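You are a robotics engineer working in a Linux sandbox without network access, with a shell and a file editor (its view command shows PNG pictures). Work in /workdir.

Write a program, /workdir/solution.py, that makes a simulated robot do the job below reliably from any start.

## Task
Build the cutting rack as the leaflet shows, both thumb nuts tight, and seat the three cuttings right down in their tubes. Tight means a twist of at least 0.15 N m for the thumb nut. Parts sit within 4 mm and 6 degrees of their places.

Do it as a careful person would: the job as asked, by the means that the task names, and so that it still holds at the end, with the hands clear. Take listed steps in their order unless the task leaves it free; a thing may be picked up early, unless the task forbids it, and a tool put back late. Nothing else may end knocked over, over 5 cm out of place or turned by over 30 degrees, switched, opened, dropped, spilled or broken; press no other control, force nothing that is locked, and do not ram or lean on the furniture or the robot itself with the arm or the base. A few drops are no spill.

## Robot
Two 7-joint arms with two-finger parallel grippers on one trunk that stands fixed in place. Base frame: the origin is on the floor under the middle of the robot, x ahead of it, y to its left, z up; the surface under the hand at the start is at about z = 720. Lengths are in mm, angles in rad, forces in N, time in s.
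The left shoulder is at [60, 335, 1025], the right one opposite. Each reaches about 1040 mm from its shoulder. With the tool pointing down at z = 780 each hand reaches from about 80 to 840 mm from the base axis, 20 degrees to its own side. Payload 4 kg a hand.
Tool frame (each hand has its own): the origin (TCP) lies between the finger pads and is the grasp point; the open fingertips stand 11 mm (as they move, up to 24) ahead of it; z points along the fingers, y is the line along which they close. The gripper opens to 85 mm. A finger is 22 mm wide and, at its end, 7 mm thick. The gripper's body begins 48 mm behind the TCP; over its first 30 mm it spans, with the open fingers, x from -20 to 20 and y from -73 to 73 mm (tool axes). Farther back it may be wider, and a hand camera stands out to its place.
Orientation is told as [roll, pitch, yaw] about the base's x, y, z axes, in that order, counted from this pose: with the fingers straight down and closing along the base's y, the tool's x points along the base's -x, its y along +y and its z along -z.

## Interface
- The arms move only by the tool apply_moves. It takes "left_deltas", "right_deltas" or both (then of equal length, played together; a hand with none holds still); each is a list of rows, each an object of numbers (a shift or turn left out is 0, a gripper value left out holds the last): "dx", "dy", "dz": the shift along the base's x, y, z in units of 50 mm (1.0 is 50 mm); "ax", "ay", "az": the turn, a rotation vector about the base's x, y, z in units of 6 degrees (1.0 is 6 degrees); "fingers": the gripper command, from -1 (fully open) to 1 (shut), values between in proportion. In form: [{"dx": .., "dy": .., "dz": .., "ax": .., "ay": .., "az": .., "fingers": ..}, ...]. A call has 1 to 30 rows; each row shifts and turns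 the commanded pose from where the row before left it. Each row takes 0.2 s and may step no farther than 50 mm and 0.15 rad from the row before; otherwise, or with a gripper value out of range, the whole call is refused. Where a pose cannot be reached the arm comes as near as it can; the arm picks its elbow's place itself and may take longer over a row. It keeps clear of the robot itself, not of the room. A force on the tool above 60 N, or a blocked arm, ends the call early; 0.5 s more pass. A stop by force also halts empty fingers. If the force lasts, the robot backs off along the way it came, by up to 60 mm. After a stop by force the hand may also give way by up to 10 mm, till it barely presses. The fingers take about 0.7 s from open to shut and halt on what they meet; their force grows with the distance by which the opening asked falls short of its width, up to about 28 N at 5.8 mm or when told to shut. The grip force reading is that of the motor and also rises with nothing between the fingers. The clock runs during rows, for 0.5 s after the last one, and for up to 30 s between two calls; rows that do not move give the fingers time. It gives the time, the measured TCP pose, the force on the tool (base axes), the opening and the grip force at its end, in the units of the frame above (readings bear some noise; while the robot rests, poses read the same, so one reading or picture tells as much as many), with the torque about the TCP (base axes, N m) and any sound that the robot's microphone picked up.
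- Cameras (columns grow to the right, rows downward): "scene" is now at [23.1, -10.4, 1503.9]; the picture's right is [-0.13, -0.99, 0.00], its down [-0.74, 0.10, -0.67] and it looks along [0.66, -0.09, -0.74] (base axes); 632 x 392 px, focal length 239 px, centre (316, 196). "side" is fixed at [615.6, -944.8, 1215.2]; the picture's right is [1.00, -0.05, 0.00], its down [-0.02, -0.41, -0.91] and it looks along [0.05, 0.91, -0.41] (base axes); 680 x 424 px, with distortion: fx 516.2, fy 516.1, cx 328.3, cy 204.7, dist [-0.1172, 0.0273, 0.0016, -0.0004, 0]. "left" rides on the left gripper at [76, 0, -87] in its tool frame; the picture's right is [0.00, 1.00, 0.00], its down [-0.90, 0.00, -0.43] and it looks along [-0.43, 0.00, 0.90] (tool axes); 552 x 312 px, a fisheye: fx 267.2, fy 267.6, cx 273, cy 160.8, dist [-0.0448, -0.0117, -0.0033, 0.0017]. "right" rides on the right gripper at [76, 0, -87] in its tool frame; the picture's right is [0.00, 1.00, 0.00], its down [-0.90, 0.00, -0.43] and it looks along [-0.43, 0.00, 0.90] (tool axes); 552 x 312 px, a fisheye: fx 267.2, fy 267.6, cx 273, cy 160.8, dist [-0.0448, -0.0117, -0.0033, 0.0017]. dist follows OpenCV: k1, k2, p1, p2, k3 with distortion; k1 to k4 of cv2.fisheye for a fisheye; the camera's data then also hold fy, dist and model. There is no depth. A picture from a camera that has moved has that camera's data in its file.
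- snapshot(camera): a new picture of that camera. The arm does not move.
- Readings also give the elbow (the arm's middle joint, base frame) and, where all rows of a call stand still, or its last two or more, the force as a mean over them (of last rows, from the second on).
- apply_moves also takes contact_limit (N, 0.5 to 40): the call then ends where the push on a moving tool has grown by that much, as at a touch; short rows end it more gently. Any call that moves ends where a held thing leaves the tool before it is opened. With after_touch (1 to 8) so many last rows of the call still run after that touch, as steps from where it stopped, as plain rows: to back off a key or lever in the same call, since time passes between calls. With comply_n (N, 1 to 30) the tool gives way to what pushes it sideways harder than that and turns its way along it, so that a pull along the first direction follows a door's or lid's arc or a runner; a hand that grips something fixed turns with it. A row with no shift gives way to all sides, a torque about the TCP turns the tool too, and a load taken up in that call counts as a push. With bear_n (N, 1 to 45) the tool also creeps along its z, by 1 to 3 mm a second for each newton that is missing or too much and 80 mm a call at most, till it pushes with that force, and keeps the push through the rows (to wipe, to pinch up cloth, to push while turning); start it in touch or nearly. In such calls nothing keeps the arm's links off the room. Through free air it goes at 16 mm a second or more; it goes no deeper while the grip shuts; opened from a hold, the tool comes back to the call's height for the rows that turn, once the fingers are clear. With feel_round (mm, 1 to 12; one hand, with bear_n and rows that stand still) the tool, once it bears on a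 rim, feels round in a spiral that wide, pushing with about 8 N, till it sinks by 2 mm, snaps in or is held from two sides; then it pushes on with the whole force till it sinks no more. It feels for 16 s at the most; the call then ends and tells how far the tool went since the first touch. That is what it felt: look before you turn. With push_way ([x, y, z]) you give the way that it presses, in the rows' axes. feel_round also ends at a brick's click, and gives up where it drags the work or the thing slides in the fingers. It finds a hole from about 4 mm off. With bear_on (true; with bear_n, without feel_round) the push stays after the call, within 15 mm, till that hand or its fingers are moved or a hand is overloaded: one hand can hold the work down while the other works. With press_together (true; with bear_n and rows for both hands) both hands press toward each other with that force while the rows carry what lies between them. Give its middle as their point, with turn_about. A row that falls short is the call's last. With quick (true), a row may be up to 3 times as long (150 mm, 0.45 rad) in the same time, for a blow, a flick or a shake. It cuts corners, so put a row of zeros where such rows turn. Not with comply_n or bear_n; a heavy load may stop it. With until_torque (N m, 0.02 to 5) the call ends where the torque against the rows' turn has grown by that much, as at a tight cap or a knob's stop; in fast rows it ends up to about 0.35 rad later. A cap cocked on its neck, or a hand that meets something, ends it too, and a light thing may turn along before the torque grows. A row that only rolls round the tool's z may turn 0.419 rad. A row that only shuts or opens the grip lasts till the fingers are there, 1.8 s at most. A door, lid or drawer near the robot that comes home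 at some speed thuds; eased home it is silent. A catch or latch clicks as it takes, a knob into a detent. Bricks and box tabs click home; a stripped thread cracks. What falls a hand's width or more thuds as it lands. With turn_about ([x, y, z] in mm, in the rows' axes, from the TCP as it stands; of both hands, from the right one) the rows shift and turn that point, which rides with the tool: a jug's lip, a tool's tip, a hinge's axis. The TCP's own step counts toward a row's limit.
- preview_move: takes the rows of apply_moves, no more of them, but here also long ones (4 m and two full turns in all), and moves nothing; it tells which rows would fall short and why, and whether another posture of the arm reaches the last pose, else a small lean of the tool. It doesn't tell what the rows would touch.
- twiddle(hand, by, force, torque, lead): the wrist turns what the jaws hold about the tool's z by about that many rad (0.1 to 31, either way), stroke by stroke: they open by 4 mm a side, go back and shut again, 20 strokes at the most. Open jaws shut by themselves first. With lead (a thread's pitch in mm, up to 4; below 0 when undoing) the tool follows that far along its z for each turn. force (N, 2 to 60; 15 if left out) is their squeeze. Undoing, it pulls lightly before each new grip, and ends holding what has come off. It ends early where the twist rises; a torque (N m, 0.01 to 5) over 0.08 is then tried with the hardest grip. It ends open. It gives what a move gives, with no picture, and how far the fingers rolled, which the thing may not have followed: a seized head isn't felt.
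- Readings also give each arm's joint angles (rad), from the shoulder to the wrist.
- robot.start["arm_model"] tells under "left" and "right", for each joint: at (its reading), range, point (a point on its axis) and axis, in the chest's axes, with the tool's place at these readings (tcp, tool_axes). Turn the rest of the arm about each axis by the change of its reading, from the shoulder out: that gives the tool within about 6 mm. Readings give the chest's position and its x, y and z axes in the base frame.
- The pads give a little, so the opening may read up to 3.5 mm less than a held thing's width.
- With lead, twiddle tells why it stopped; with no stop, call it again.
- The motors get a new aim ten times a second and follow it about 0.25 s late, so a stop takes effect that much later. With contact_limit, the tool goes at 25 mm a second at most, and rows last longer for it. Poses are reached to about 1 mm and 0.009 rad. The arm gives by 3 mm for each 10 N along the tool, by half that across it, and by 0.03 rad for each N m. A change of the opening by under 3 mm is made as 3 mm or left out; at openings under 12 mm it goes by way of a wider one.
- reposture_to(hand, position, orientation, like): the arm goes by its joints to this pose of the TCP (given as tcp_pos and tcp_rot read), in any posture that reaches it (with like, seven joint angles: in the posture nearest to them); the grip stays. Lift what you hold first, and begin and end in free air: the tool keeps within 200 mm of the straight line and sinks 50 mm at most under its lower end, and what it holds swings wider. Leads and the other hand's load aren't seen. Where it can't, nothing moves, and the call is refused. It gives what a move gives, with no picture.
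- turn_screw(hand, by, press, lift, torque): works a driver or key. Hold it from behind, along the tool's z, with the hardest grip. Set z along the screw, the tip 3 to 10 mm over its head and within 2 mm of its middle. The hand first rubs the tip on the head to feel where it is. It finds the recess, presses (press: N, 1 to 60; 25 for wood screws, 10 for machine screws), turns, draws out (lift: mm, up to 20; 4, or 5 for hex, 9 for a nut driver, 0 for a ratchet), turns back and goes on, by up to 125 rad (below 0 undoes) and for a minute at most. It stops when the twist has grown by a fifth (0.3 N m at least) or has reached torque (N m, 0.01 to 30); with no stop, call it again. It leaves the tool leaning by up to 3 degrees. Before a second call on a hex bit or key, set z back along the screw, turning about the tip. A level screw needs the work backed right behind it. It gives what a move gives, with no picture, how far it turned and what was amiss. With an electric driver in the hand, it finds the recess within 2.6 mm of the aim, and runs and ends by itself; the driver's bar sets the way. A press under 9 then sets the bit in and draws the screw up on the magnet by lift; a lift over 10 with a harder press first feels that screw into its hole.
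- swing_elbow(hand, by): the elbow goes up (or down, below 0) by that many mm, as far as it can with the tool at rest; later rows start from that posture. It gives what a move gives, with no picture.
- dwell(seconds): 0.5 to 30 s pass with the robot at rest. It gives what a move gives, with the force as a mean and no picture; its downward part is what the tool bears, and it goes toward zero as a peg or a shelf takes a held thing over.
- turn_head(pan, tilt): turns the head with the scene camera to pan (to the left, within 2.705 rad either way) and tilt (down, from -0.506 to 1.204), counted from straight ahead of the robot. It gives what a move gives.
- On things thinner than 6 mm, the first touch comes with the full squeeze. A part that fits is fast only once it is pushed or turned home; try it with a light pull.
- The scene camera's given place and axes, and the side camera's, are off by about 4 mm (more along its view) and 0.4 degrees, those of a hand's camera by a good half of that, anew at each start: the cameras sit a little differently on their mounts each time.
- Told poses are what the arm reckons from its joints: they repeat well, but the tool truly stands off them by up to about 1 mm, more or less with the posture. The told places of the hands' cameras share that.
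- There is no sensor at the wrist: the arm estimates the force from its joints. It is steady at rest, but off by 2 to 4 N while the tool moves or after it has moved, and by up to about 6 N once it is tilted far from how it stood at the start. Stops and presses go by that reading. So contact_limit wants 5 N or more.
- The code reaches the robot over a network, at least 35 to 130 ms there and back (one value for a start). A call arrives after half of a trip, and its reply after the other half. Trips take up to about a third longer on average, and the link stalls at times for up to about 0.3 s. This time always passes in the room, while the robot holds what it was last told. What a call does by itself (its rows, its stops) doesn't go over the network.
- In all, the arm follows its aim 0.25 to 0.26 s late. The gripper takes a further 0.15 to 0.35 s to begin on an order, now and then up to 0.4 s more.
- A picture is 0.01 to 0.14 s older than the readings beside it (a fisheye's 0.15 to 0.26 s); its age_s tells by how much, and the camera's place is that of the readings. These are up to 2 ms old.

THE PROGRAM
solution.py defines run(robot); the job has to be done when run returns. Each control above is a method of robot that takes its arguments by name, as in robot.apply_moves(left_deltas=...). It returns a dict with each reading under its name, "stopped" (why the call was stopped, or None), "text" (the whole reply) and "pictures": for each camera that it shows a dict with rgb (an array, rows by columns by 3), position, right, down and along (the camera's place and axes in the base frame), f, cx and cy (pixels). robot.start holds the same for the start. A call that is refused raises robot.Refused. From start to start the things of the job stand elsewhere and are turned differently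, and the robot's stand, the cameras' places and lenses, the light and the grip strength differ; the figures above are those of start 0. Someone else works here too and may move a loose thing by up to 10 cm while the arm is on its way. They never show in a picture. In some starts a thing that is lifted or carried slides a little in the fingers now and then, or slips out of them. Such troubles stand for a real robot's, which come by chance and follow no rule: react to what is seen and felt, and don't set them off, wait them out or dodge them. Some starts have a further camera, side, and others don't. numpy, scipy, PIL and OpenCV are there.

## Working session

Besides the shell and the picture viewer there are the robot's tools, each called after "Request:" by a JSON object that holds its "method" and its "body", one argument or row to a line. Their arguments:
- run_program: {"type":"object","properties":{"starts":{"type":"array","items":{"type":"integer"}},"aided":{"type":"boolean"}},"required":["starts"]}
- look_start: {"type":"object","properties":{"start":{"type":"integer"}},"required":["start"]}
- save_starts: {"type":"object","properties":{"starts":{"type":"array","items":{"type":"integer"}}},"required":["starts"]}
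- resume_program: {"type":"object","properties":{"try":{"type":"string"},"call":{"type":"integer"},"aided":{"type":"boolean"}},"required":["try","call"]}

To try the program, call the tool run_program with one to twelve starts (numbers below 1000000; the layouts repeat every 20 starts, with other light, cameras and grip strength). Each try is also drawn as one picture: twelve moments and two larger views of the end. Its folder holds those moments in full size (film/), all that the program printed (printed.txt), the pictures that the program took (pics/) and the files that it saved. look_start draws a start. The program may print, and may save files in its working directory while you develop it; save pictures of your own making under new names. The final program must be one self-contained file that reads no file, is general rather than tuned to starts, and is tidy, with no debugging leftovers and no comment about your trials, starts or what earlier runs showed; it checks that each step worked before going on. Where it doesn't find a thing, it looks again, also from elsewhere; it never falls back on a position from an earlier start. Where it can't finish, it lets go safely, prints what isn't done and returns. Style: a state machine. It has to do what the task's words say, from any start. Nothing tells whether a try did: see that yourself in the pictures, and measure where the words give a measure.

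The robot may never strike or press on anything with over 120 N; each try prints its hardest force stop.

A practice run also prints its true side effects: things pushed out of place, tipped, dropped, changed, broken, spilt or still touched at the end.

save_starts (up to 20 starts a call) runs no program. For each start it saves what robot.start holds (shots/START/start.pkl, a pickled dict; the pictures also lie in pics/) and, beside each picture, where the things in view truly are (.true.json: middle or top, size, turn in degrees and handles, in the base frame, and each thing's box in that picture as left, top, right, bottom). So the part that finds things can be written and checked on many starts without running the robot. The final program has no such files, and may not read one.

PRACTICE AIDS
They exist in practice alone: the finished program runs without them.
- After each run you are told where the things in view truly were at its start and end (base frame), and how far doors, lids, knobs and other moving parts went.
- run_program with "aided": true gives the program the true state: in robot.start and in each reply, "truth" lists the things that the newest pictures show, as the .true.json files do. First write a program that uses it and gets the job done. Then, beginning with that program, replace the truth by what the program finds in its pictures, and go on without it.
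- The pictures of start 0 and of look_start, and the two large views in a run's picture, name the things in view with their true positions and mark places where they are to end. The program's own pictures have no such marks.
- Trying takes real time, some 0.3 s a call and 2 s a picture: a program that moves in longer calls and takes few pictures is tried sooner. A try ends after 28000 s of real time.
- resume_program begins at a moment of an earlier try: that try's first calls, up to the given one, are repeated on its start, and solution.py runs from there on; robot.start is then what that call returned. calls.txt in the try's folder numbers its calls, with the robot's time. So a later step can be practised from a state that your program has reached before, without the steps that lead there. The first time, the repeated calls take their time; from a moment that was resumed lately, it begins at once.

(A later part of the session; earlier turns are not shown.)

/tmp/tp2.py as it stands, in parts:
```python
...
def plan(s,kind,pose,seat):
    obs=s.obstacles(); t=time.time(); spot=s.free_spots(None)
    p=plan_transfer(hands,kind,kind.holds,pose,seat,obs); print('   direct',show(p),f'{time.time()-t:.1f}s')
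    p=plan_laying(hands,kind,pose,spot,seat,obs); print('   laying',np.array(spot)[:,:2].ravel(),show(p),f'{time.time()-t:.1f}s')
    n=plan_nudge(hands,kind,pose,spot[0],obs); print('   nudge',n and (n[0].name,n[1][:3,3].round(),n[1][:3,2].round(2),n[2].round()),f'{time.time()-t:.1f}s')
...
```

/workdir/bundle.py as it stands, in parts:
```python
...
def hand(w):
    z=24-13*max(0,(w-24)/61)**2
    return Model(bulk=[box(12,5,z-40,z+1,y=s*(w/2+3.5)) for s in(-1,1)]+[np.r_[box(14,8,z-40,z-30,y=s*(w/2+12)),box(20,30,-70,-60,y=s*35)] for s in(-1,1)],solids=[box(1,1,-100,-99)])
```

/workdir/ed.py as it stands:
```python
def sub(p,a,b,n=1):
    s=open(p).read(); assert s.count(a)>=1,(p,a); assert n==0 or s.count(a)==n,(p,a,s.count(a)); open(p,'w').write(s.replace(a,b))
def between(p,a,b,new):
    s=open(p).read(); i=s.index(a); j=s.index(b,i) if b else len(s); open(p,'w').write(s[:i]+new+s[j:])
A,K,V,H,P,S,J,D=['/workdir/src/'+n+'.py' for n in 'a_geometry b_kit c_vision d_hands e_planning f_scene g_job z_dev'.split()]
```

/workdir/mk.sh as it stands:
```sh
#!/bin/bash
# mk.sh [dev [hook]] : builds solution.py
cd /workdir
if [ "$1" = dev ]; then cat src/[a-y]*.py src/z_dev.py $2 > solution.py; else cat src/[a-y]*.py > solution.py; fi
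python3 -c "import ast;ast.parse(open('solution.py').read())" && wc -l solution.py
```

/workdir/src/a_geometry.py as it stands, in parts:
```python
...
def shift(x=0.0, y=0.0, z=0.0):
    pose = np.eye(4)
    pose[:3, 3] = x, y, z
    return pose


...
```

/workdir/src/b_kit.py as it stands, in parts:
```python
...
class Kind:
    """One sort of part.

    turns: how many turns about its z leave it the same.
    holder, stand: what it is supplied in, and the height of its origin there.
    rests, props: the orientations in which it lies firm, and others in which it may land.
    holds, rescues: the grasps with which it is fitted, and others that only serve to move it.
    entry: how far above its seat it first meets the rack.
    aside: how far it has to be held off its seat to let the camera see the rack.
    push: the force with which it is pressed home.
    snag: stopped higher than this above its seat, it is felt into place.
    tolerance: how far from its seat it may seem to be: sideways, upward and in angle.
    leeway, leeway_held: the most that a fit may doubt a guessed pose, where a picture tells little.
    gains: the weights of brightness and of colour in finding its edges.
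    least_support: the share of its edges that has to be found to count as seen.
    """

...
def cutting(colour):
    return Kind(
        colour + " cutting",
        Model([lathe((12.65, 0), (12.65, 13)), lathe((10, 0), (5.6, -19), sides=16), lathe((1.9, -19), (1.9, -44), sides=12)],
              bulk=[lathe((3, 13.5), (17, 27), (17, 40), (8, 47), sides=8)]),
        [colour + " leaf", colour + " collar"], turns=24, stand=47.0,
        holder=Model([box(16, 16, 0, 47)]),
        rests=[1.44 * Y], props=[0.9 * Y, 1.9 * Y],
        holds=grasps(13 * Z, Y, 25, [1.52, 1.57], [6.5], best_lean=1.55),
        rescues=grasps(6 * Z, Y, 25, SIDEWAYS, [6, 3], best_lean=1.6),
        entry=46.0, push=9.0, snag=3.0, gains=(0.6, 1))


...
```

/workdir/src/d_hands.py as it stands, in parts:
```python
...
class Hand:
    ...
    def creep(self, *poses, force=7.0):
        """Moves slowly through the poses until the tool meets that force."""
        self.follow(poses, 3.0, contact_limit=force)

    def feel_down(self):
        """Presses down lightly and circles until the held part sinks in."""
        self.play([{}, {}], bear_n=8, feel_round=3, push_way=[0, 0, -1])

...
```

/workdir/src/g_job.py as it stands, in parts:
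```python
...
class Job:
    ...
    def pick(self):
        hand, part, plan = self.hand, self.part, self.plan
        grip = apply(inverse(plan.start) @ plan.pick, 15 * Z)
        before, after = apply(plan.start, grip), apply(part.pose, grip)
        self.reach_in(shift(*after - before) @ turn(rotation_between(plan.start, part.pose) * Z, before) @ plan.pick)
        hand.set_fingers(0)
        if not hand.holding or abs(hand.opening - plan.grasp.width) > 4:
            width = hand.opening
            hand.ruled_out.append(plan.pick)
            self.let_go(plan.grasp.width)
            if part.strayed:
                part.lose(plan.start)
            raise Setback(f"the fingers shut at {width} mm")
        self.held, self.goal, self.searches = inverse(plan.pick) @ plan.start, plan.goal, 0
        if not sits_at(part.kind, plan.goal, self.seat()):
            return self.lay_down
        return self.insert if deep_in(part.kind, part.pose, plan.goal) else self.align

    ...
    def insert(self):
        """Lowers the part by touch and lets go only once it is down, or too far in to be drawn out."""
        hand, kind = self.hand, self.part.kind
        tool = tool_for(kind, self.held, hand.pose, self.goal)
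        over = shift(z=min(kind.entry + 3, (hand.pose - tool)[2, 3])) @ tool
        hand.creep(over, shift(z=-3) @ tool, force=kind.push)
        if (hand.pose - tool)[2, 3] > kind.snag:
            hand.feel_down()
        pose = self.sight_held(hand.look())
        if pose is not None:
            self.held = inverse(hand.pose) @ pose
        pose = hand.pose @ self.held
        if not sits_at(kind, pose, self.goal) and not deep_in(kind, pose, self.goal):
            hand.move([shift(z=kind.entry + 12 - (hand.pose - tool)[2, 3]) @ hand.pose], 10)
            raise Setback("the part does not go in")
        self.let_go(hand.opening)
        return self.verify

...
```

```bash
cd /workdir && sed -n 128,182p src/b_kit.py && cat src/e_planning.py src/f_scene.py
```

```text
    least_support: the share of its edges that has to be found to count as seen.
    """

    def __init__(self, name, model, colours, turns, stand, holder=None, rests=(), props=(), holds=(), rescues=(),
                 entry=0.0, aside=0.0, push=15.0, snag=2.0, tolerance=(6, 3, 0.1), leeway=np.inf,
                 leeway_held=np.inf, gains=(1, 1), least_support=0.4):
        self.name, self.model, self.colours, self.turns = name, model, colours, turns
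        self.stand, self.holder, self.entry, self.aside = stand, holder, entry, aside
        self.push, self.snag, self.tolerance = push, snag, tolerance
        self.leeway, self.leeway_held, self.gains, self.least_support = leeway, leeway_held, gains, least_support
        self.round = turns > 2
        self.rests, self.props = ([shift(z=-apply(turn(tilt), model.corners)[:, 2].min()) @ turn(tilt) for tilt in tilts]
                                  for tilts in (rests, props))
        self.holds, self.rescues = (list(filter(self.leaves_room, options)) for options in (holds, rescues))
        trials = np.random.default_rng(0).uniform(model.low, model.high, (4000, 3))
        depths = -model.distance(trials)
        self.inside = spread_out(trials[depths > 1.5], 40)
        self.skin = spread_out(np.r_[model.corners, trials[abs(depths) < 0.5]], 160)
        half = (model.high - model.low) / 2
        self.swings = [1, 1, 0.1 if self.round else 1] / np.sqrt(half @ half - half ** 2)  # rad per mm at its ends

    def leaves_room(self, grasp):
        """Whether the open hand keeps off the part itself."""
        hand = hand_cloud(round(min(grasp.width + PLAYS[-1], FULL_OPENING)))
        return (self.model.distance(apply(grasp.pose, HAND_BODY.points)).min() > 4
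                and self.model.distance(apply(grasp.pose, hand)).min() > -1)


FAN = np.arange(-1.6, 1.61, 0.1)  # leans from one side over the top to the other
SIDEWAYS = np.r_[-2.2:-0.9:0.2, 1.0:2.3:0.2]

BASE = Kind(
    "base",
    Model([box(40, 112, -BASE_THICKNESS, 0)],
          [rectangle(17.25, 7.5, y=y) for y in MORTISES] + [circle(12.9, y=y) for y in POCKETS],
          [cleat for x in (-1, 1) for y in (-1, 1)
           for cleat in (box(4, 14, -20, -12.5, 44.5 * x, 106.5 * y), box(14, 4, -20, -12.5, 34.5 * x, 116.5 * y))]),
    ["dark wood"], turns=2, stand=BASE_THICKNESS,
    holder=Model(bulk=[box(160, 390, -BOARD_THICKNESS, 0, x=10)]))

UPRIGHT = Kind(
    "upright",
    Model([box(17, 7, -14, 0), np.r_[box(32.3, 7, 0, 10.3), rectangle(21.2, 7, z=58)],
           lathe((2.85, 58), (2.85, 77), sides=16)]),
    ["oak", "lit oak"], turns=2, stand=14.0,
    holder=Model([box(23.5, 13.5, 0, 12)]),
    rests=[np.pi / 2 * X], props=[0 * Z, 0.8 * X, 1.8 * Y],
    holds=(grasps(39 * Z, Y, 14, FAN, [12.5], best_lean=0.5)
           + grasps(16 * Z, X, 64, FAN, [8, 5], best_lean=0.8, cost=1)),
    rescues=(grasps(-13 * Z, X, 34, SIDEWAYS, [5, 3], best_lean=1.6)
             + grasps(52 * Z, X, 50, SIDEWAYS, [5, 3], best_lean=1.6)
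             + grasps(71 * Z, X, 5.7, np.r_[FAN[::2], SIDEWAYS], [5, 3], best_lean=1.6, cost=1)
             + [grasp for x in (-15, 15) for way in (Y, -Y)
                for grasp in grasps(22 * Z + x * X, Z, 72, [-0.3, 0, 0.3], [5, 3], cost=0.5, way=way)]),
    entry=14.0)


# ------------------------------------------------------------------ planning

STANDOFF = 45.0  # how far back along the tool the hand stops to look
TRAVEL_MARGIN = 12

Plan = namedtuple("Plan", "cost hand grasp start goal pick place")


def clearances(points, obstacles):
    """How near each point comes to the table or to one of the (model, pose) pairs, up to 20 mm."""
    least = np.minimum(points[..., 2] - TABLE_HEIGHT, 20.0)
    for model, pose in obstacles:
        local = apply(inverse(pose), points)
        close = ((local > model.low - 20) & (local < model.high + 20)).all(-1)
        if close.any():
            least[close] = np.minimum(least[close], model.distance(local[close]))
    return least


def room_at(tool, width, play, obstacles):
    """The hand's clearance while it comes to a part open and rises with it shut."""
    opened = apply(tool, hand_cloud(round(min(width + play, FULL_OPENING))))
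    shut = apply(tool, hand_cloud(round(width)))
    swept = [opened - back * tool[:3, 2] for back in (0, STANDOFF / 2, STANDOFF)] + [shut + up * Z for up in (1, 20, 45)]
    return clearances(np.concatenate(swept), obstacles).min()


def roomy_opening(tool, width, obstacles):
    """The widest opening that keeps the fingers as clear as they can be."""
    rooms = [room_at(tool, width, play, obstacles) for play in PLAYS]
    return min(FULL_OPENING, width + next(play for play, room in zip(PLAYS, rooms) if room >= min(5, rooms[-1])))


def stances(hand, kind, pose, holds, obstacles):
    """Tool poses for each grasp and each like turn of a part, and their strains; infinite where plainly blocked."""
    alike = np.array([pose @ turn(2 * np.pi * k / kind.turns * Z) for k in range(kind.turns)])
    tools = alike @ np.array([grasp.pose for grasp in holds])[:, None]
    strain = np.maximum(hand.strain(tools), hand.strain(shift(z=kind.entry + 5) @ tools))
    lowest = (tools[..., 2, :3] @ HAND_BODY.corners.T).min(-1) + tools[..., 2, 3]
    strain[lowest < TABLE_HEIGHT + BOARD_THICKNESS] = np.inf
    openings = [grasp.width + PLAYS[-1] for grasp in holds]
    tips = np.array([rectangle(8, opening / 2 + 6, z=fingertip(opening)) for opening in openings])
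    possible = np.isfinite(strain)
    blocked = clearances(apply_each(tools, tips[:, None])[possible], obstacles).min(-1) < 0.5
    strain[possible] += np.where(blocked, np.inf, 0)
    return tools, strain


def best_stance(tools, strains, width, obstacles):
    """The least costly of some tool poses that has room, as (cost, pose)."""
    best = np.inf, None
    for k in np.argsort(strains):
        if strains[k] >= best[0]:
            break
        room = room_at(tools[k], width, PLAYS[-1], obstacles)
        cost = strains[k] + 0.3 * max(3 - room, 0)
        if room > 0.5 and cost < best[0]:
            best = cost, tools[k]
    return best


def plan_transfer(hands, kind, holds, start, goal, obstacles):
    """The best hand and grasp to take a part from one pose to another, or None."""
    options = []
    for hand in hands:
        ends = [stances(hand, kind, pose, holds, obstacles) for pose in (start, goal)]
        for k, grasp in enumerate(holds):
            bound = grasp.cost + sum(strains[k].min() for _, strains in ends)
            options.append((bound, hand, grasp, [(tools[k], strains[k]) for tools, strains in ends]))
    best = Plan(np.inf, *[None] * 6)
    for bound, hand, grasp, ends in sorted(options, key=lambda option: option[0]):
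        if bound >= best.cost:
            break
        pick_cost, pick = best_stance(*ends[0], grasp.width, obstacles)
        if pick is not None:
            place_cost, place = best_stance(*ends[1], grasp.width, obstacles)
            if grasp.cost + pick_cost + place_cost < best.cost:
                best = Plan(grasp.cost + pick_cost + place_cost, hand, grasp, start, goal, pick, place)
    return best if best.hand else None


def layings(kind, spots, obstacles):
    """Poses in which a part lies clear on one of some spots, those with its top toward the robot first."""
    for spot, angle, rest in product(spots, (0, 0.8, -0.8, 1.6, -1.6, np.pi), kind.rests):
        facing = turn((np.pi + angle - np.arctan2(rest[1, 2], rest[0, 2])) * Z) @ rest
        pose = shift(*spot - apply(facing, kind.model.centre) * [1, 1, 0]) @ facing
        if clearances(apply(pose, kind.skin), obstacles[1:]).min() > 10:
            yield pose


def plan_laying(hands, kind, start, spots, seat, obstacles):
    """A transfer that lays a part on a free spot, from where it can go to its seat, or None."""
    for goal in layings(kind, spots, obstacles):
        plan = plan_transfer(hands, kind, kind.holds + kind.rescues, start, goal, obstacles)
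        if plan and plan_transfer(hands, kind, kind.holds, goal, seat, obstacles):
            return plan
    return None


def plan_nudge(hands, kind, pose, spot, obstacles):
    """A hand, a pose for its shut fingertips on top of a part, and a way to drag it into the open; or None."""
    skin, centre = apply(pose, kind.skin), apply(pose, kind.model.centre)
    way = max(circle(35, sides=16), key=lambda way: 0.03 * way @ unit(spot - centre) + sum(
        np.sort(clearances(skin + share * way, obstacles[1:]))[:20].mean() for share in (0.3, 1)))
    top = [*centre[:2], skin[norm((skin - centre)[:, :2]) < 15, 2].max()]
    tools = np.array([tool_pose(top, lean, yaw) @ shift(z=-fingertip(0))
                      for lean in lattice((0.6, 0.6, 0), (0.2, 0.2, 1)) for yaw in np.arange(8) * np.pi / 4])
    options = [(*best_stance(tools, hand.strain(tools) + 1 + tools[:, 2, 2], 0, obstacles), hand) for hand in hands]
    _, tool, hand = min(options, key=lambda option: option[0])
    return None if tool is None else (hand, tool, way)


def plan_turning(hands, point):
    """A hand and its pose for turning a nut at a point, leaning just enough to keep the elbow bent."""
    for lean, hand in product(np.arange(0, 0.3, 0.005), hands):
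        outward = unit((point - hand.shoulder) * [1, 1, 0])
        tool = tool_pose(point, lean * np.cross(outward, Z), np.pi) @ shift(z=-18.5)
        if np.isfinite(hand.strain(shift(*8 * outward) @ tool)):
            return hand, tool
    raise Setback("the nut is out of reach")


def least_lifts(hand, poses, load, obstacles):
    """How far each tool pose has to be raised for the hand and its load, points in its frame, to clear everything."""
    cloud = np.r_[hand_cloud(round(hand.opening)), load]
    heights = ndimage.maximum_filter(terrain(obstacles), 2 * TRAVEL_MARGIN + 1) + TRAVEL_MARGIN
    lifts = np.zeros(len(poses))
    for _ in range(3):
        raised = np.array([hand.within_reach(shift(z=lift) @ pose) for pose, lift in zip(poses, lifts)])
        lifts += np.maximum(-height_above(heights, apply_each(raised, cloud)), 0)
    return lifts


def route(hand, goal, load, obstacles):
    """Poses from the hand to the goal that rise over whatever is in the way."""
    poses = hand.glide([goal])
    lifts = ndimage.maximum_filter1d(least_lifts(hand, poses, load, obstacles), 3)
    lifts = np.minimum(np.maximum.accumulate(lifts), np.maximum.accumulate(lifts[::-1])[::-1])
    return [hand.within_reach(shift(z=lift) @ pose) for pose, lift in zip(poses + [goal], [*lifts, 0])]


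# --------------------------------------------------------------------- scene

FIXED = np.array([2, 2, 1.2, 0.003, 0.003, 0.005])  # how far the rack may be off its known pose
LEAST_SCORE = 0.3
LEAST_SUPPLY_SCORE = 0.35
LEAST_PROMISE = 0.12  # from here on a find is worth a closer look


class Part:
    def __init__(self, kind):
        self.kind = kind
        self.pose = None  # None while its whereabouts are unknown
        self.home = None  # its pose as supplied
        self.last_seen = WORK_AREA.mean(0)
        self.strayed = False
        self.false_leads = []  # places where a closer look did not find it

    def lose(self, pose):
        self.pose, self.last_seen, self.strayed = None, apply(pose, self.kind.model.centre), True

    def promise(self, find):
        """A find's score, with more trust in what is near where the part was lost and has not misled before."""
        score, centre = find[0], apply(find[1], self.kind.model.centre)
        doubts = sum(norm(centre - place) < 20 for place in self.false_leads)
        return score * 0.7 ** doubts * np.exp(-norm((centre - self.last_seen)[:2]) / 600)


class Scene:
    """What is known to be on the table."""

    def __init__(self):
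        self.base = None
        self.fixtures = []
        self.parts = [Part(kind) for kind, count in SUPPLY.items() for _ in range(count)]

    def missing(self):
        return [part for part in self.parts if part.pose is None]

    def obstacles(self, without=None):
        return self.fixtures + [(part.kind.model, part.pose) for part in self.parts
                                if part.pose is not None and part is not without]

    def board_points(self, margin=0.0):
        model, pose = self.fixtures[0]
        points = WORK_AREA + BOARD_THICKNESS * Z
        return points[model.distance(apply(inverse(pose), points) * [1, 1, 0] - Z) < margin]

    def resting_places(self):
        """Points on the table round the board, on the board, on the base and on the rail."""
        places = [self.board_points(35) - BOARD_THICKNESS * Z]
        for model, pose in self.fixtures[:2] + [item for item in self.obstacles() if item[0] is RAIL.model]:
            top = WORK_AREA * [1, 1, 0] + apply(pose, model.corners)[:, 2].max() * Z
            places.append(top[model.distance(apply(inverse(pose), top - 2 * Z)) < 0])
        places = np.concatenate(places)
        covered = [model.distance(apply(inverse(pose), places + 4 * Z)) < 0 for model, pose in self.fixtures[:2]]
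        return places[~np.any(covered, 0)]

    def free_spots(self, part):
        """Places on the board with room round them, near the robot and the rack, best first."""
        points = self.board_points(-0.5)[::7]
        room = np.min([model.distance(apply(inverse(pose), points + 5 * Z)) for model, pose in self.obstacles(part)[1:]], 0)
        room = np.minimum(room, points[:, 0] - points[:, 0].min() + 10)
        merit = np.minimum(room, 70) - 0.15 * np.maximum(points[:, 0] - 660, 0) - 0.03 * np.abs(points[:, 1])
        spots = []
        for _ in range(3):
            spots.append(points[merit.argmax()])
            merit[norm(points - spots[-1]) < 70] = -np.inf
        return spots

    def classify(self, views):
        for view in views:
            view.classify((self.board_points(-0.5) if self.fixtures else WORK_AREA)[::3], self.obstacles()[1:])

    def find_rack(self, views, rack):
        """The pose of the base under the rack as far as it is built, level on the board; or None."""
        self.classify(views)
        found = search(rack, views, [shift(z=BASE.stand)], WORK_AREA + BOARD_THICKNESS * Z)
        if found and found[0][0] > 0.45:
            return placed(turn(nearest_angle(2 * heading(found[0][1]), 0) / 2 * Z), found[0][1][:3, 3])
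        return None

    def find_base(self, views):
        self.base = self.find_rack(views, BASE)
        if self.base is not None:
            self.fixtures = [(BASE.holder, self.base @ shift(z=-BASE.stand)), (BASE.model, self.base)]

    def follow_rack(self, views, rack):
        """If the rack is no longer where it was, takes the board to have been moved with all that is on it."""
        in_place = locate(rack.model, self.base, views, FIXED)[1] > 0.55
        found = None if in_place else self.find_rack(views, rack)
        if found is not None:
            change = found @ inverse(self.base)
            self.base, self.fixtures = found, [(model, change @ pose) for model, pose in self.fixtures]
            for part in self.parts:
                part.pose, part.home = (pose if pose is None else change @ pose for pose in (part.pose, part.home))
                part.last_seen = apply(change, part.last_seen)

    def find_supplied(self, views):
        """Looks for the missing parts as they are supplied, standing on the board or in holders."""
        self.classify(views)
        for kind in SUPPLY:
            wanted = [part for part in self.missing() if part.kind is kind]
            finds = search(kind, views, [shift(z=kind.stand)], self.board_points(), self.obstacles()) if wanted else []
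            if kind.holder:
                finds = [self.refit_with_holder(kind, views, *find) for find in finds[:6]]
            for score, pose in sorted(finds, key=lambda find: -find[0]):
                if wanted and score > LEAST_SUPPLY_SCORE and self.has_room(kind, pose):
                    part = wanted.pop()
                    part.pose = part.home = pose
                    if kind.holder:
                        self.fixtures.append((kind.holder, pose @ shift(z=-kind.stand)))

    def refit_with_holder(self, kind, views, score, pose):
        """A find's score and pose, taking the edges of the holder under it into account."""
        both = Model.joined([(kind.model, np.eye(4)), (kind.holder, shift(z=-kind.stand))])
        facing = self.base if kind.round else turn(heading(pose) * Z)
        pose, support = locate(both, placed(facing, pose[:3, 3]), views, (4, 4, 1, 0.005, 0.005, 0.03), self.obstacles())
        return np.sqrt(score * support), pose

    def find_fallen(self, kind, views, around, within, guesses):
        """The poses in which a part may lie near a place, as (score, pose), best first."""
        self.classify(views)
        places = self.resting_places()
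        places = places[norm((places - around)[:, :2]) < within]
        finds = search(kind, views, kind.rests + kind.props, places, self.obstacles(), guesses, leaning=True)
        return [(score, pose) for score, pose in finds if self.has_room(kind, pose)]

    def has_room(self, kind, pose):
        """Whether a pose keeps off the known parts, but for what goes through their holes."""
        return all((part.kind.model.distance(apply(inverse(part.pose) @ pose, kind.inside)) < 0).mean()
                   < (0.05 if part.kind is kind else 0.5) for part in self.parts if part.pose is not None)
```

```bash
cd /workdir && cat src/z_dev.py hook_drop.py lg.sh st.sh; ls runs | tail -20
```

```text
# ---- practice harness (not part of the final program)
import pickle, time, traceback, builtins
np.set_printoptions(precision=1, suppress=True, linewidth=200)
_LOG = open("log.txt", "w")
_S = dict(t=0.0, truth=None, views=[], tag="", job=None)
def _log(*a): builtins.print(f"{_S['t']:6.1f}", *a, file=_LOG, flush=True)
def print(*a): builtins.print(*a); _log("PRINT", *a)
def _fmt(T): return "None" if T is None else f"{T[:3,3]} rot {np.degrees(Rotation.from_matrix(T[:3,:3]).as_rotvec())}"
_NAMES = {"base": "rack base", "upright": "upright", "rail": "rail", "thumb nut": "nut", "tube": "rooting", "green cutting": "ivy", "pink cutting": "nerve", "yellow cutting": "peper"}
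def _true(kind, pose):
    if not _S["truth"] or pose is None: return ""
    c = apply(pose, kind.model.centre)
    ts = [t for t in _S["truth"] if _NAMES[kind.name] in t["name"]]
    if not ts: return "TRUE none"
    t = min(ts, key=lambda t: norm(np.array(t["centre"]) - c))
    return f"TRUE {t['centre']} err {c - t['centre']} yaw {t['yaw']} tilt {t['tilt']}"
_call = Hand.call
def _call2(self, control, **kw):
    t = time.time(); r = _call(self, control, **kw); _S["t"] = r["time"]
    if r.get("truth"): _S["truth"] = r["truth"]
    rows = kw.get(self.name + "_deltas")
    extra = {k: v for k, v in kw.items() if not k.endswith("_deltas") and k not in ("like", "hand")}
    notes = [l[:110] for l in r["text"].split("\n") if "out of reach" in l or "went since" in l or "rolled" in l or "sound" in l or "heard" in l]
    _log("   ", self.name[0], control[:7], len(rows or []), extra or "", "->", self.pose[:3, 3], f"f{np.round(self.pose[:3,2]*100).astype(int)} y{yaw_of(self.pose):.2f} j{np.round(self.joints,1)} e{np.round(r[self.name+'_elbow']).astype(int)} w{self.opening} F", r[self.name + "_contact_force"], (r["stopped"] or "")[:140], *notes)
    return r
Hand.call = _call2
_tighten = Hand.tighten
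def _tighten2(self, tool):
    seen = []
    sf = Hand.set_fingers
    def spy(s, o):
        b = s.torque; sf(s, o)
        if o > 0: seen.append(round(float((s.torque - b) @ tool[:3, 2]), 2))
    Hand.set_fingers = spy
    try: return _tighten(self, tool)
    finally: Hand.set_fingers = sf; _log("      TWISTS", seen)
Hand.tighten = _tighten2
_follow = Hand.follow
def _follow2(self, poses, stride, **o):
    s = _follow(self, poses, stride, **o)
    if 'contact_limit' not in o and (norm((self.pose - poses[-1])[:3, 3]) > 3 or norm(rotation_between(self.pose, poses[-1])) > 0.03): _log("      MISS", (self.pose - poses[-1])[:3, 3], np.degrees(rotation_between(poses[-1], self.pose)))
    return s
Hand.follow = _follow2
_reaches = Hand.reaches
def _reaches2(self, *goals):
    got = {}
    class Spy:
        def preview_move(s, **kw):
            got.update(robot.preview_move(**kw)); return got
    robot, self.robot = self.robot, Spy()
    try: ok = _reaches(self, *goals)
    finally: self.robot = robot
    if not ok: _log("      NOREACH", self.name[0], *[g[:3, 3] for g in goals], got["text"][:200].replace("\n", "|"))
    return ok
Hand.reaches = _reaches2
_look = Hand.look
def _look2(self):
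    got = {}
    class Spy:
        def snapshot(s, **kw):
            got.update(robot.snapshot(**kw)); return got
    robot, self.robot = self.robot, Spy()
    try: v = _look(self)
    finally: self.robot = robot
    if got.get("truth"): _S["truth"] = got["truth"]
    j = _S["job"]; p = dict(got["pictures"][self.name]); p["rgb"] = cv2.imencode(".png", np.asarray(p["rgb"]))[1]
    v.index = len(_S["views"])
    _S["views"].append(dict(tag=_S["tag"], step=j.step and j.step.name, hand=self.name, pic=p, cam=v.pose, tool=self.pose, opening=self.opening, truth=_S["truth"], t=_S["t"], held=j.held, base=j.scene.base,
        parts=[(q.kind.name, q.pose) for q in j.scene.parts], holders=[T for m, T in j.scene.fixtures], fits=[]))
    _log("    look", v.index, f"mount {self.mount_support:.2f}" if v.index < 6 else "")
    return v
Hand.look = _look2
_locate = locate
_Q = dict(on=False)
def locate(model, guess, views, spread, *a, **kw):
    pose, support = _locate(model, guess, views, spread, *a, **kw)
    if _Q["on"]:
        kind = next((k for k in SUPPLY if k.model is model), None)
        d = inverse(guess) @ pose
        _log("      fit", kind.name if kind else "rack", f"{support:.2f}", pose[:3, 3], "moved", (pose - guess)[:3, 3], np.degrees(rotation_between(guess, pose)), f"tilt {np.degrees(tilt_of(pose)):.1f}", _true(kind, pose) if kind else "")
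        for v in views: _S["views"][v.index]["fits"].append((kind.name if kind else "rack", guess, pose, support, np.array(spread)))
    return pose, support
def _loud(name):
    f = getattr(Job, name)
    def g(self, *a, **kw):
        _Q["on"] = True
        try: return f(self, *a, **kw)
        finally: _Q["on"] = False
    setattr(Job, name, g)
for _n in ("sight_part", "sight_base", "stud_offset"): _loud(_n)
_search = search
def search(kind, views, rests, *a, **kw):
    t = time.time(); f = _search(kind, views, rests, *a, **kw)
    _log("      search", kind.name, len(rests), f"{time.time()-t:.1f}s", "; ".join(f"{s:.2f} {np.round(apply(p, kind.model.centre)).astype(int)} t{np.degrees(tilt_of(p)):.0f}" for s, p in f[:4]), _true(kind, f[0][1]) if f else "")
    return f
def _state(name):
    f = getattr(Job, name)
    def g(self):
        _S["tag"] = name; _log(name.upper(), self.step.name if self.step else "")
        r = f(self)
        if name == "plan_move" and self.plan: _log("      plan", self.plan.hand.name, f"{self.plan.cost:.2f}", self.plan.pick[:3, 3], np.round(self.plan.pick[:3, 2] * 100), self.plan.place[:3, 3], np.round(self.plan.place[:3, 2] * 100), "w", self.plan.grasp.width, "goal", self.plan.goal[:3, 3], "ruled out", [len(h.ruled_out) for h in self.hands])
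        if name == "read_leaflet": _log("      ", [s.name for s in self.steps[-3:]])
        return r
    setattr(Job, name, g)
for _n in "get_ready survey seek study nudge read_leaflet plan_move approach pick align reorient insert verify fasten lay_down put_back inspect retire".split(): _state(_n)
def run(robot):
    job = _S["job"] = Job(robot); t = time.time()
    try:
        if "dev_hook" in globals(): dev_hook(job, robot)
        job.run()
    except Exception:
        print(traceback.format_exc())
    finally:
        pickle.dump(_S["views"], open("views.pkl", "wb")); _log("real", round(time.time() - t), "cpu", round(time.process_time()))


def dev_hook(job, robot, WHICH=None):
    rng = np.random.default_rng(int(abs(robot.start['left_tcp_pos'][0] * 10) + abs(robot.start['right_tcp_pos'][1] * 1000)))
    dropped = set()
    travel, recover = Job.travel, Job.recover
    def travel2(self, goal):
        if self.held is not None and self.step not in dropped and _S['tag'] == 'align':
            dropped.add(self.step)
            if rng.random() < {"upright": 0.4, "rail": 0.4, "thumb nut": 0.7, "tube": 0.7}.get(self.part.kind.name, 0.7):
                path = route(self.hand, goal, self.part.kind.model.cloud(self.held), self.scene.obstacles(self.part))
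                rows = rows_through([self.hand.pose, *path], 40)
                rows = rows[:min(len(rows), rng.integers(6, 15))]
                width = self.hand.opening
                self.hand.call("apply_moves", **{self.hand.name + "_deltas": rows})
                self.hand.set_fingers(min(85, width + 9))
                self.hand.call("dwell", seconds=1)
                self.hand.set_fingers(0)
                raise Setback("dropped by the harness")
        return travel(self, goal)
    def fasten(self):
        self.tight.add(self.step)
        return self.choose
    def recover2(self, state, setback):
        nxt = recover(self, state, setback)
        if self.setbacks[self.step] >= 8 and self.step and self.step.kind not in (UPRIGHT, RAIL) and self.held is None and state != self.retire:
            print("HARNESS SKIPS", self.step.name)
            self.seated.pop(self.step, None)
            self.steps = [s for s in self.steps if s is not self.step and not (self.step.kind is TUBE and s.kind in CUTTINGS.values() and s.seat[1] == self.step.seat[1])]
            if self.part in self.scene.parts: self.scene.parts.remove(self.part)
            return self.choose
        return nxt
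    Job.travel, Job.fasten, Job.recover = travel2, fasten, recover2
#!/bin/bash
# lg.sh run t0 t1 : compact log
awk -v a=$2 -v b=$3 '$1+0>=a && $1+0<=b' runs/$1/log.txt | grep -v " look " | sed -E "s/apply_m//; s/\{'contact_limit': ([0-9.]+)\}/L\1/; s/\{'bear_n.*\} ->/FEEL ->/; s/twiddle.*->/twiddle/; s/stopped in row ([0-9]+) \([a-z]+ hand\)/STOP\1/; s/ +/ /g; s/\[ /[/g; s/the (right|left) tool went since the first touch/WENT/" | cut -c1-${W:-165}
#!/bin/bash
# st.sh run [t0 t1] : states, prints, searches, plans
awk -v a=${2:-0} -v b=${3:-99999} '$1+0>=a && $1+0<=b' runs/$1/log.txt | grep -E "PRINT|NOREACH|search|plan |MISS|NUDGE|LAY_DOWN|PUT_BACK|SEEK|STUDY|VERIFY" | sed -E "s/ +/ /g; s/\[ /[/g; s/\. / /g; s/\.\]/]/g" | cut -c1-${W:-230}
030_start27
030_start29
030_start31
030_start32
031_start26
032_start23
033_start23
034_start26
035_start20
035_start21
035_start22
035_start24
035_start25
035_start26
035_start28
035_start32
036_start21
037_start21
038_start20
039_start20
```

```bash
cd /workdir && python3 - <<'E'
from ed import *
sub(K,'''    entry: how far above its seat it first meets the rack.
''','''    slack: how much wider than the grasp the shut fingers may stand at the first try.
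    entry: how far above its seat it first meets the rack.
''')
sub(K,'''                 entry=0.0, aside=0.0, push=15.0, snag=2.0, tolerance=(6, 3, 0.1), leeway=np.inf,
                 leeway_held=np.inf, gains=(1, 1), least_support=0.4):
        self.name, self.model, self.colours, self.turns = name, model, colours, turns
        self.stand, self.holder, self.entry, self.aside = stand, holder, entry, aside
''','''                 slack=4.0, entry=0.0, aside=0.0, push=15.0, snag=2.0, tolerance=(6, 3, 0.1), leeway=np.inf,
                 leeway_held=np.inf, gains=(1, 1), least_support=0.4):
        self.name, self.model, self.colours, self.turns = name, model, colours, turns
        self.stand, self.holder, self.slack, self.entry, self.aside = stand, holder, slack, entry, aside
''')
sub(K,"        entry=46.0, push=9.0,","        slack=0.5, entry=46.0, push=9.0,")
sub(J,'''        if not hand.holding or abs(hand.opening - plan.grasp.width) > 4:
''','''        slack = min(4, part.kind.slack + self.setbacks[self.step])
        if not hand.holding or not -4 < hand.opening - plan.grasp.width < slack:
''')
sub(J,'''            hand.feel_down()
''','''            hand.feel_down()
            if kind.tolerance[1] < (hand.pose - tool)[2, 3] < kind.entry / 2:
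                hand.creep(shift(z=-3) @ tool, force=kind.push)
''')
E
./mk.sh dev; cp -r src old/src_040
```

```text
1920 solution.py
```

Request:
{"method": "run_program", "body": {
  "starts": [20,21,24,25,26,28],
  "aided": true
}}

```text
start 20: the program ran to its end; ended at 1089 s after 609 calls; force stops 0; side effects: none; picture: runs/040_start20/film.png
truly, at the start (base frame, mm): rack upright middle [703.0, 235.0, 777.0], turned -90.0 degrees; rack upright middle [703.0, 160.0, 777.0], turned -90.0 degrees; tube rail middle [848.0, -75.0, 749.0], turned -90.0 degrees; rooting tube middle [698.0, -290.0, 778.0], turned -90.0 degrees; rooting tube middle [698.0, -359.0, 778.0], turned -90.0 degrees; rooting tube middle [698.0, -428.0, 778.0], turned -90.0 degrees; ivy cutting middle [612.0, -363.0, 779.0], turned -90.0 degrees; nerve plant cutting middle [613.0, -432.0, 775.0], turned -90.0 degrees; peperomia cutting middle [615.0, -296.0, 780.0], turned -90.0 degrees; thumb nut middle [608.0, 235.0, 739.0], turned -90.0 degrees; thumb nut middle [608.0, 160.0, 739.0], turned -90.0 degrees; plant guide card middle [524.0, -881.0, 829.0], turned -158.0 degrees; clip jar lid middle [474.0, -965.0, 879.0], turned to 220.0 degrees (shut 0.0, open 220.0); plastic beaker middle [379.0, -944.0, 801.0], turned 180.0 degrees; plant guide card middle [107.0, -883.0, 829.0], turned -174.0 degrees; marble pebble middle [319.0, -953.0, 768.0], turned 7.0 degrees
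truly, at the end (base frame, mm): rack upright middle [718.0, 14.0, 783.0], turned -90.0 degrees; rack upright middle [718.0, -165.0, 783.0], turned -91.0 degrees; tube rail middle [717.0, -76.0, 815.0], turned -90.0 degrees; rooting tube middle [698.0, -290.0, 778.0], turned -90.0 degrees; rooting tube middle [698.0, -359.0, 778.0], turned -90.0 degrees; rooting tube middle [698.0, -428.0, 778.0], turned -90.0 degrees; ivy cutting middle [612.0, -363.0, 779.0], turned -90.0 degrees; nerve plant cutting middle [613.0, -432.0, 775.0], turned -90.0 degrees; peperomia cutting middle [615.0, -296.0, 780.0], turned -90.0 degrees; thumb nut middle [608.0, 235.0, 739.0], turned -90.0 degrees; thumb nut middle [718.0, -165.0, 827.0], turned -132.0 degrees
truly, parts that move: clip jar lid turns from 0 (shut) to 220 (open) degrees: 220 at the start, 220 to 220 on the way, 220 at the end
right thumb nut: the nut has only stood up to 0.01 N m
right thumb nut: the nut has only stood up to 0.03 N m
right thumb nut: the nut has only stood up to 0.00 N m
right thumb nut: the nut has only stood up to 0.02 N m
right thumb nut: the nut has only stood up to 0.02 N m
right thumb nut: the nut has only stood up to 0.01 N m
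right thumb nut: the nut has only stood up to 0.04 N m
right thumb nut: the nut has only stood up to 0.02 N m
right thumb nut: the nut has only stood up to 0.02 N m
right thumb nut: the nut has only stood up to 0.02 N m
right thumb nut: the nut has only stood up to 0.01 N m
right thumb nut: the nut has only stood up to 0.05 N m
Not done: right thumb nut, left thumb nut, left tube, middle tube, right tube, green cutting, pink cutting, yellow cutting.

start 21: the program ran to its end; ended at 1165 s after 428 calls; force stops 0; side effects: none; picture: runs/040_start21/film.png
truly, at the start (base frame, mm): rack upright middle [703.0, 235.0, 777.0], turned -90.0 degrees; rack upright middle [703.0, 160.0, 777.0], turned -90.0 degrees; tube rail middle [848.0, -75.0, 749.0], turned -90.0 degrees; rooting tube middle [698.0, -290.0, 778.0], turned -90.0 degrees; rooting tube middle [698.0, -359.0, 778.0], turned -90.0 degrees; rooting tube middle [698.0, -428.0, 778.0], turned -90.0 degrees; ivy cutting middle [612.0, -363.0, 779.0], turned -90.0 degrees; nerve plant cutting middle [613.0, -432.0, 775.0], turned -90.0 degrees; peperomia cutting middle [615.0, -296.0, 780.0], turned -90.0 degrees; thumb nut middle [608.0, 235.0, 739.0], turned -90.0 degrees; thumb nut middle [608.0, 160.0, 739.0], turned -90.0 degrees; cutting rack base middle [718.0, -75.0, 742.0], turned -90.0 degrees; cutting rack board middle [728.0, -75.0, 749.0], turned -90.0 degrees
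truly, at the end (base frame, mm): rack upright middle [718.0, 14.0, 783.0], turned -91.0 degrees; rack upright middle [718.0, -166.0, 783.0], turned -91.0 degrees; tube rail middle [718.0, -76.0, 815.0], turned -90.0 degrees; rooting tube middle [718.0, -30.0, 793.0], turned -75.0 degrees; rooting tube middle [719.0, -76.0, 793.0], turned -59.0 degrees; rooting tube middle [719.0, -121.0, 793.0], turned -52.0 degrees; ivy cutting middle [718.0, -28.0, 839.0], turned -104.0 degrees; nerve plant cutting middle [718.0, -75.0, 835.0], turned -89.0 degrees; peperomia cutting middle [720.0, -119.0, 840.0], turned -35.0 degrees; thumb nut middle [718.0, 14.0, 827.0], turned -130.0 degrees; thumb nut middle [718.0, -166.0, 827.0], turned 170.0 degrees
right thumb nut: the part does not sit in its place
right thumb nut: stands up to 0.30 N m
left thumb nut: stands up to 0.27 N m
yellow cutting: the fingers shut at 31.2 mm
yellow cutting: the fingers shut at 26.5 mm
The rack is built, both nuts are tight and the cuttings are seated.

start 24: the program ran to its end; ended at 1193 s after 444 calls; force stops 0; side effects: none; picture: runs/040_start24/film.png
truly, at the start (base frame, mm): rack upright middle [703.0, 235.0, 777.0], turned -90.0 degrees; rack upright middle [703.0, 160.0, 777.0], turned -90.0 degrees; tube rail middle [848.0, -75.0, 749.0], turned -90.0 degrees; rooting tube middle [698.0, -290.0, 778.0], turned -90.0 degrees; rooting tube middle [698.0, -359.0, 778.0], turned -90.0 degrees; rooting tube middle [698.0, -428.0, 778.0], turned -90.0 degrees; ivy cutting middle [612.0, -362.0, 779.0], turned -90.0 degrees; nerve plant cutting middle [613.0, -432.0, 775.0], turned -90.0 degrees; peperomia cutting middle [615.0, -295.0, 780.0], turned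 -90.0 degrees; thumb nut middle [608.0, 235.0, 739.0], turned -90.0 degrees; thumb nut middle [608.0, 160.0, 739.0], turned -90.0 degrees; cutting rack base middle [718.0, -75.0, 742.0], turned -90.0 degrees; cutting rack board middle [728.0, -75.0, 749.0], turned -90.0 degrees
truly, at the end (base frame, mm): rack upright middle [719.0, 16.0, 783.0], turned -92.0 degrees; rack upright middle [717.0, -164.0, 783.0], turned -92.0 degrees; tube rail middle [718.0, -75.0, 815.0], turned -90.0 degrees; rooting tube middle [718.0, -28.0, 793.0], turned -75.0 degrees; rooting tube middle [718.0, -75.0, 793.0], turned -60.0 degrees; rooting tube middle [719.0, -120.0, 793.0], turned -83.0 degrees; ivy cutting middle [719.0, -27.0, 839.0], turned -109.0 degrees; nerve plant cutting middle [718.0, -75.0, 835.0], turned -80.0 degrees; peperomia cutting middle [719.0, -118.0, 840.0], turned -7.0 degrees; thumb nut middle [719.0, 16.0, 827.0], turned -120.0 degrees; thumb nut middle [717.0, -164.0, 827.0], turned -136.0 degrees
right thumb nut: stands up to 0.29 N m
left thumb nut: stands up to 0.31 N m
yellow cutting: the fingers shut at 25.9 mm
The rack is built, both nuts are tight and the cuttings are seated.

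start 25: the program ran to its end; ended at 1393 s after 581 calls; force stops 0; side effects: none; picture: runs/040_start25/film.png
truly, at the start (base frame, mm): rack upright middle [703.0, 235.0, 777.0], turned -90.0 degrees; rack upright middle [703.0, 160.0, 777.0], turned -90.0 degrees; tube rail middle [848.0, -75.0, 749.0], turned -90.0 degrees; rooting tube middle [698.0, -290.0, 778.0], turned -90.0 degrees; rooting tube middle [698.0, -359.0, 778.0], turned -90.0 degrees; rooting tube middle [698.0, -428.0, 778.0], turned -90.0 degrees; ivy cutting middle [612.0, -363.0, 779.0], turned -90.0 degrees; nerve plant cutting middle [613.0, -432.0, 775.0], turned -90.0 degrees; peperomia cutting middle [615.0, -296.0, 780.0], turned -90.0 degrees; thumb nut middle [608.0, 235.0, 739.0], turned -90.0 degrees; thumb nut middle [608.0, 160.0, 739.0], turned -90.0 degrees; cutting rack base middle [718.0, -75.0, 742.0], turned -90.0 degrees; cutting rack board middle [728.0, -75.0, 749.0], turned -90.0 degrees
truly, at the end (base frame, mm): rack upright middle [718.0, 14.0, 783.0], turned -90.0 degrees; rack upright middle [719.0, -165.0, 784.0], turned -91.0 degrees; tube rail middle [718.0, -75.0, 815.0], turned -89.0 degrees; rooting tube middle [718.0, -29.0, 793.0], turned -74.0 degrees; rooting tube middle [719.0, -74.0, 793.0], turned -60.0 degrees; rooting tube middle [719.0, -122.0, 793.0], turned -58.0 degrees; ivy cutting middle [717.0, -27.0, 839.0], turned -105.0 degrees; nerve plant cutting middle [719.0, -74.0, 835.0], turned -83.0 degrees; peperomia cutting middle [721.0, -121.0, 840.0], turned -46.0 degrees; thumb nut middle [718.0, 14.0, 827.0], turned -136.0 degrees; thumb nut middle [719.0, -165.0, 827.0], turned -136.0 degrees
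right thumb nut: stands up to 0.35 N m
left thumb nut: the nut has only stood up to 0.01 N m
left thumb nut: the nut has only stood up to 0.00 N m
left thumb nut: the nut has only stood up to 0.00 N m
left thumb nut: stands up to 0.25 N m
yellow cutting: the fingers shut at 25.9 mm
yellow cutting: the fingers shut at 31.1 mm
yellow cutting: the fingers shut at 30.8 mm
The rack is built, both nuts are tight and the cuttings are seated.

start 26: the program ran to its end; ended at 1942 s after 749 calls; force stops 0; side effects: none; picture: runs/040_start26/film.png
truly, at the start (base frame, mm): rack upright middle [703.0, 235.0, 777.0], turned -90.0 degrees; rack upright middle [703.0, 160.0, 777.0], turned -90.0 degrees; tube rail middle [848.0, -75.0, 749.0], turned -90.0 degrees; rooting tube middle [698.0, -290.0, 778.0], turned -90.0 degrees; rooting tube middle [698.0, -359.0, 778.0], turned -90.0 degrees; rooting tube middle [698.0, -428.0, 778.0], turned -90.0 degrees; ivy cutting middle [612.0, -363.0, 779.0], turned -90.0 degrees; nerve plant cutting middle [613.0, -432.0, 775.0], turned -90.0 degrees; peperomia cutting middle [615.0, -296.0, 780.0], turned -90.0 degrees; thumb nut middle [608.0, 235.0, 739.0], turned -90.0 degrees; thumb nut middle [608.0, 160.0, 739.0], turned -90.0 degrees; cutting rack base middle [718.0, -75.0, 742.0], turned -90.0 degrees; cutting rack board middle [728.0, -75.0, 749.0], turned -90.0 degrees
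truly, at the end (base frame, mm): rack upright middle [719.0, 16.0, 783.0], turned -92.0 degrees; rack upright middle [718.0, -164.0, 783.0], turned -91.0 degrees; tube rail middle [718.0, -75.0, 815.0], turned -90.0 degrees; rooting tube middle [718.0, -29.0, 793.0], turned -75.0 degrees; rooting tube middle [718.0, -75.0, 793.0], turned -60.0 degrees; rooting tube middle [719.0, -120.0, 793.0], turned -34.0 degrees; ivy cutting middle [718.0, -28.0, 839.0], turned -106.0 degrees; nerve plant cutting middle [718.0, -73.0, 835.0], turned -69.0 degrees; peperomia cutting middle [720.0, -118.0, 840.0], turned -22.0 degrees; thumb nut middle [719.0, 16.0, 827.0], turned -137.0 degrees; thumb nut middle [718.0, -164.0, 827.0], turned -121.0 degrees
right thumb nut: stands up to 0.24 N m
left thumb nut: stands up to 0.21 N m
right tube: the part does not sit in its place
yellow cutting: the fingers shut at 26.1 mm
yellow cutting: the fingers shut at 37.0 mm
yellow cutting: the fingers shut at 30.7 mm
yellow cutting: the part does not sit in its place
yellow cutting: the part does not sit in its place
yellow cutting: the part does not sit in its place
yellow cutting: the part slipped out of the fingers
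yellow cutting: there is no room to take hold of the part
The rack is built, both nuts are tight and the cuttings are seated.

start 28: the program ran to its end; ended at 2306 s after 1139 calls; force stops 0; side effects: none; picture: runs/040_start28/film.png
truly, at the start (base frame, mm): rack upright middle [703.0, 235.0, 777.0], turned -90.0 degrees; rack upright middle [703.0, 160.0, 777.0], turned -90.0 degrees; tube rail middle [848.0, -75.0, 749.0], turned -90.0 degrees; rooting tube middle [698.0, -290.0, 778.0], turned -90.0 degrees; rooting tube middle [698.0, -359.0, 778.0], turned -90.0 degrees; rooting tube middle [698.0, -428.0, 778.0], turned -90.0 degrees; ivy cutting middle [612.0, -363.0, 779.0], turned -90.0 degrees; nerve plant cutting middle [613.0, -432.0, 775.0], turned -90.0 degrees; peperomia cutting middle [615.0, -296.0, 780.0], turned -90.0 degrees; thumb nut middle [608.0, 235.0, 739.0], turned -90.0 degrees; thumb nut middle [608.0, 160.0, 739.0], turned -90.0 degrees; cutting rack base middle [718.0, -75.0, 742.0], turned -90.0 degrees; cutting rack board middle [728.0, -75.0, 749.0], turned -90.0 degrees
truly, at the end (base frame, mm): rack upright middle [718.0, 16.0, 783.0], turned -91.0 degrees; rack upright middle [718.0, -164.0, 783.0], turned -91.0 degrees; tube rail middle [718.0, -74.0, 815.0], turned -90.0 degrees; rooting tube middle [718.0, -28.0, 793.0], turned -75.0 degrees; rooting tube middle [718.0, -74.0, 793.0], turned -61.0 degrees; rooting tube middle [719.0, -120.0, 793.0], turned -52.0 degrees; ivy cutting middle [718.0, -26.0, 839.0], turned -106.0 degrees; nerve plant cutting middle [718.0, -73.0, 835.0], turned -84.0 degrees; peperomia cutting middle [720.0, -119.0, 840.0], turned -30.0 degrees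; thumb nut middle [718.0, 16.0, 827.0], turned -150.0 degrees; thumb nut middle [718.0, -164.0, 827.0], turned -152.0 degrees
right thumb nut: the nut has only stood up to 0.02 N m
right thumb nut: the nut has only stood up to 0.05 N m
right thumb nut: the nut has only stood up to 0.12 N m
right thumb nut: the nut has only stood up to 0.10 N m
right thumb nut: the nut has only stood up to 0.10 N m
right thumb nut: the nut has only stood up to 0.09 N m
right thumb nut: stands up to 0.28 N m
left thumb nut: the nut has only stood up to 0.02 N m
left thumb nut: the nut has only stood up to 0.00 N m
left thumb nut: the nut has only stood up to 0.02 N m
left thumb nut: the nut has only stood up to 0.00 N m
left thumb nut: the nut has only stood up to 0.05 N m
left thumb nut: the nut has only stood up to 0.00 N m
left thumb nut: the nut has only stood up to 0.00 N m
left thumb nut: the nut has only stood up to 0.00 N m
left thumb nut: the nut has only stood up to 0.00 N m
left thumb nut: the nut has only stood up to 0.00 N m
left thumb nut: stands up to 0.36 N m
yellow cutting: the fingers shut at 30.8 mm
yellow cutting: the fingers shut at 31.1 mm
The rack is built, both nuts are tight and the cuttings are seated.
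```

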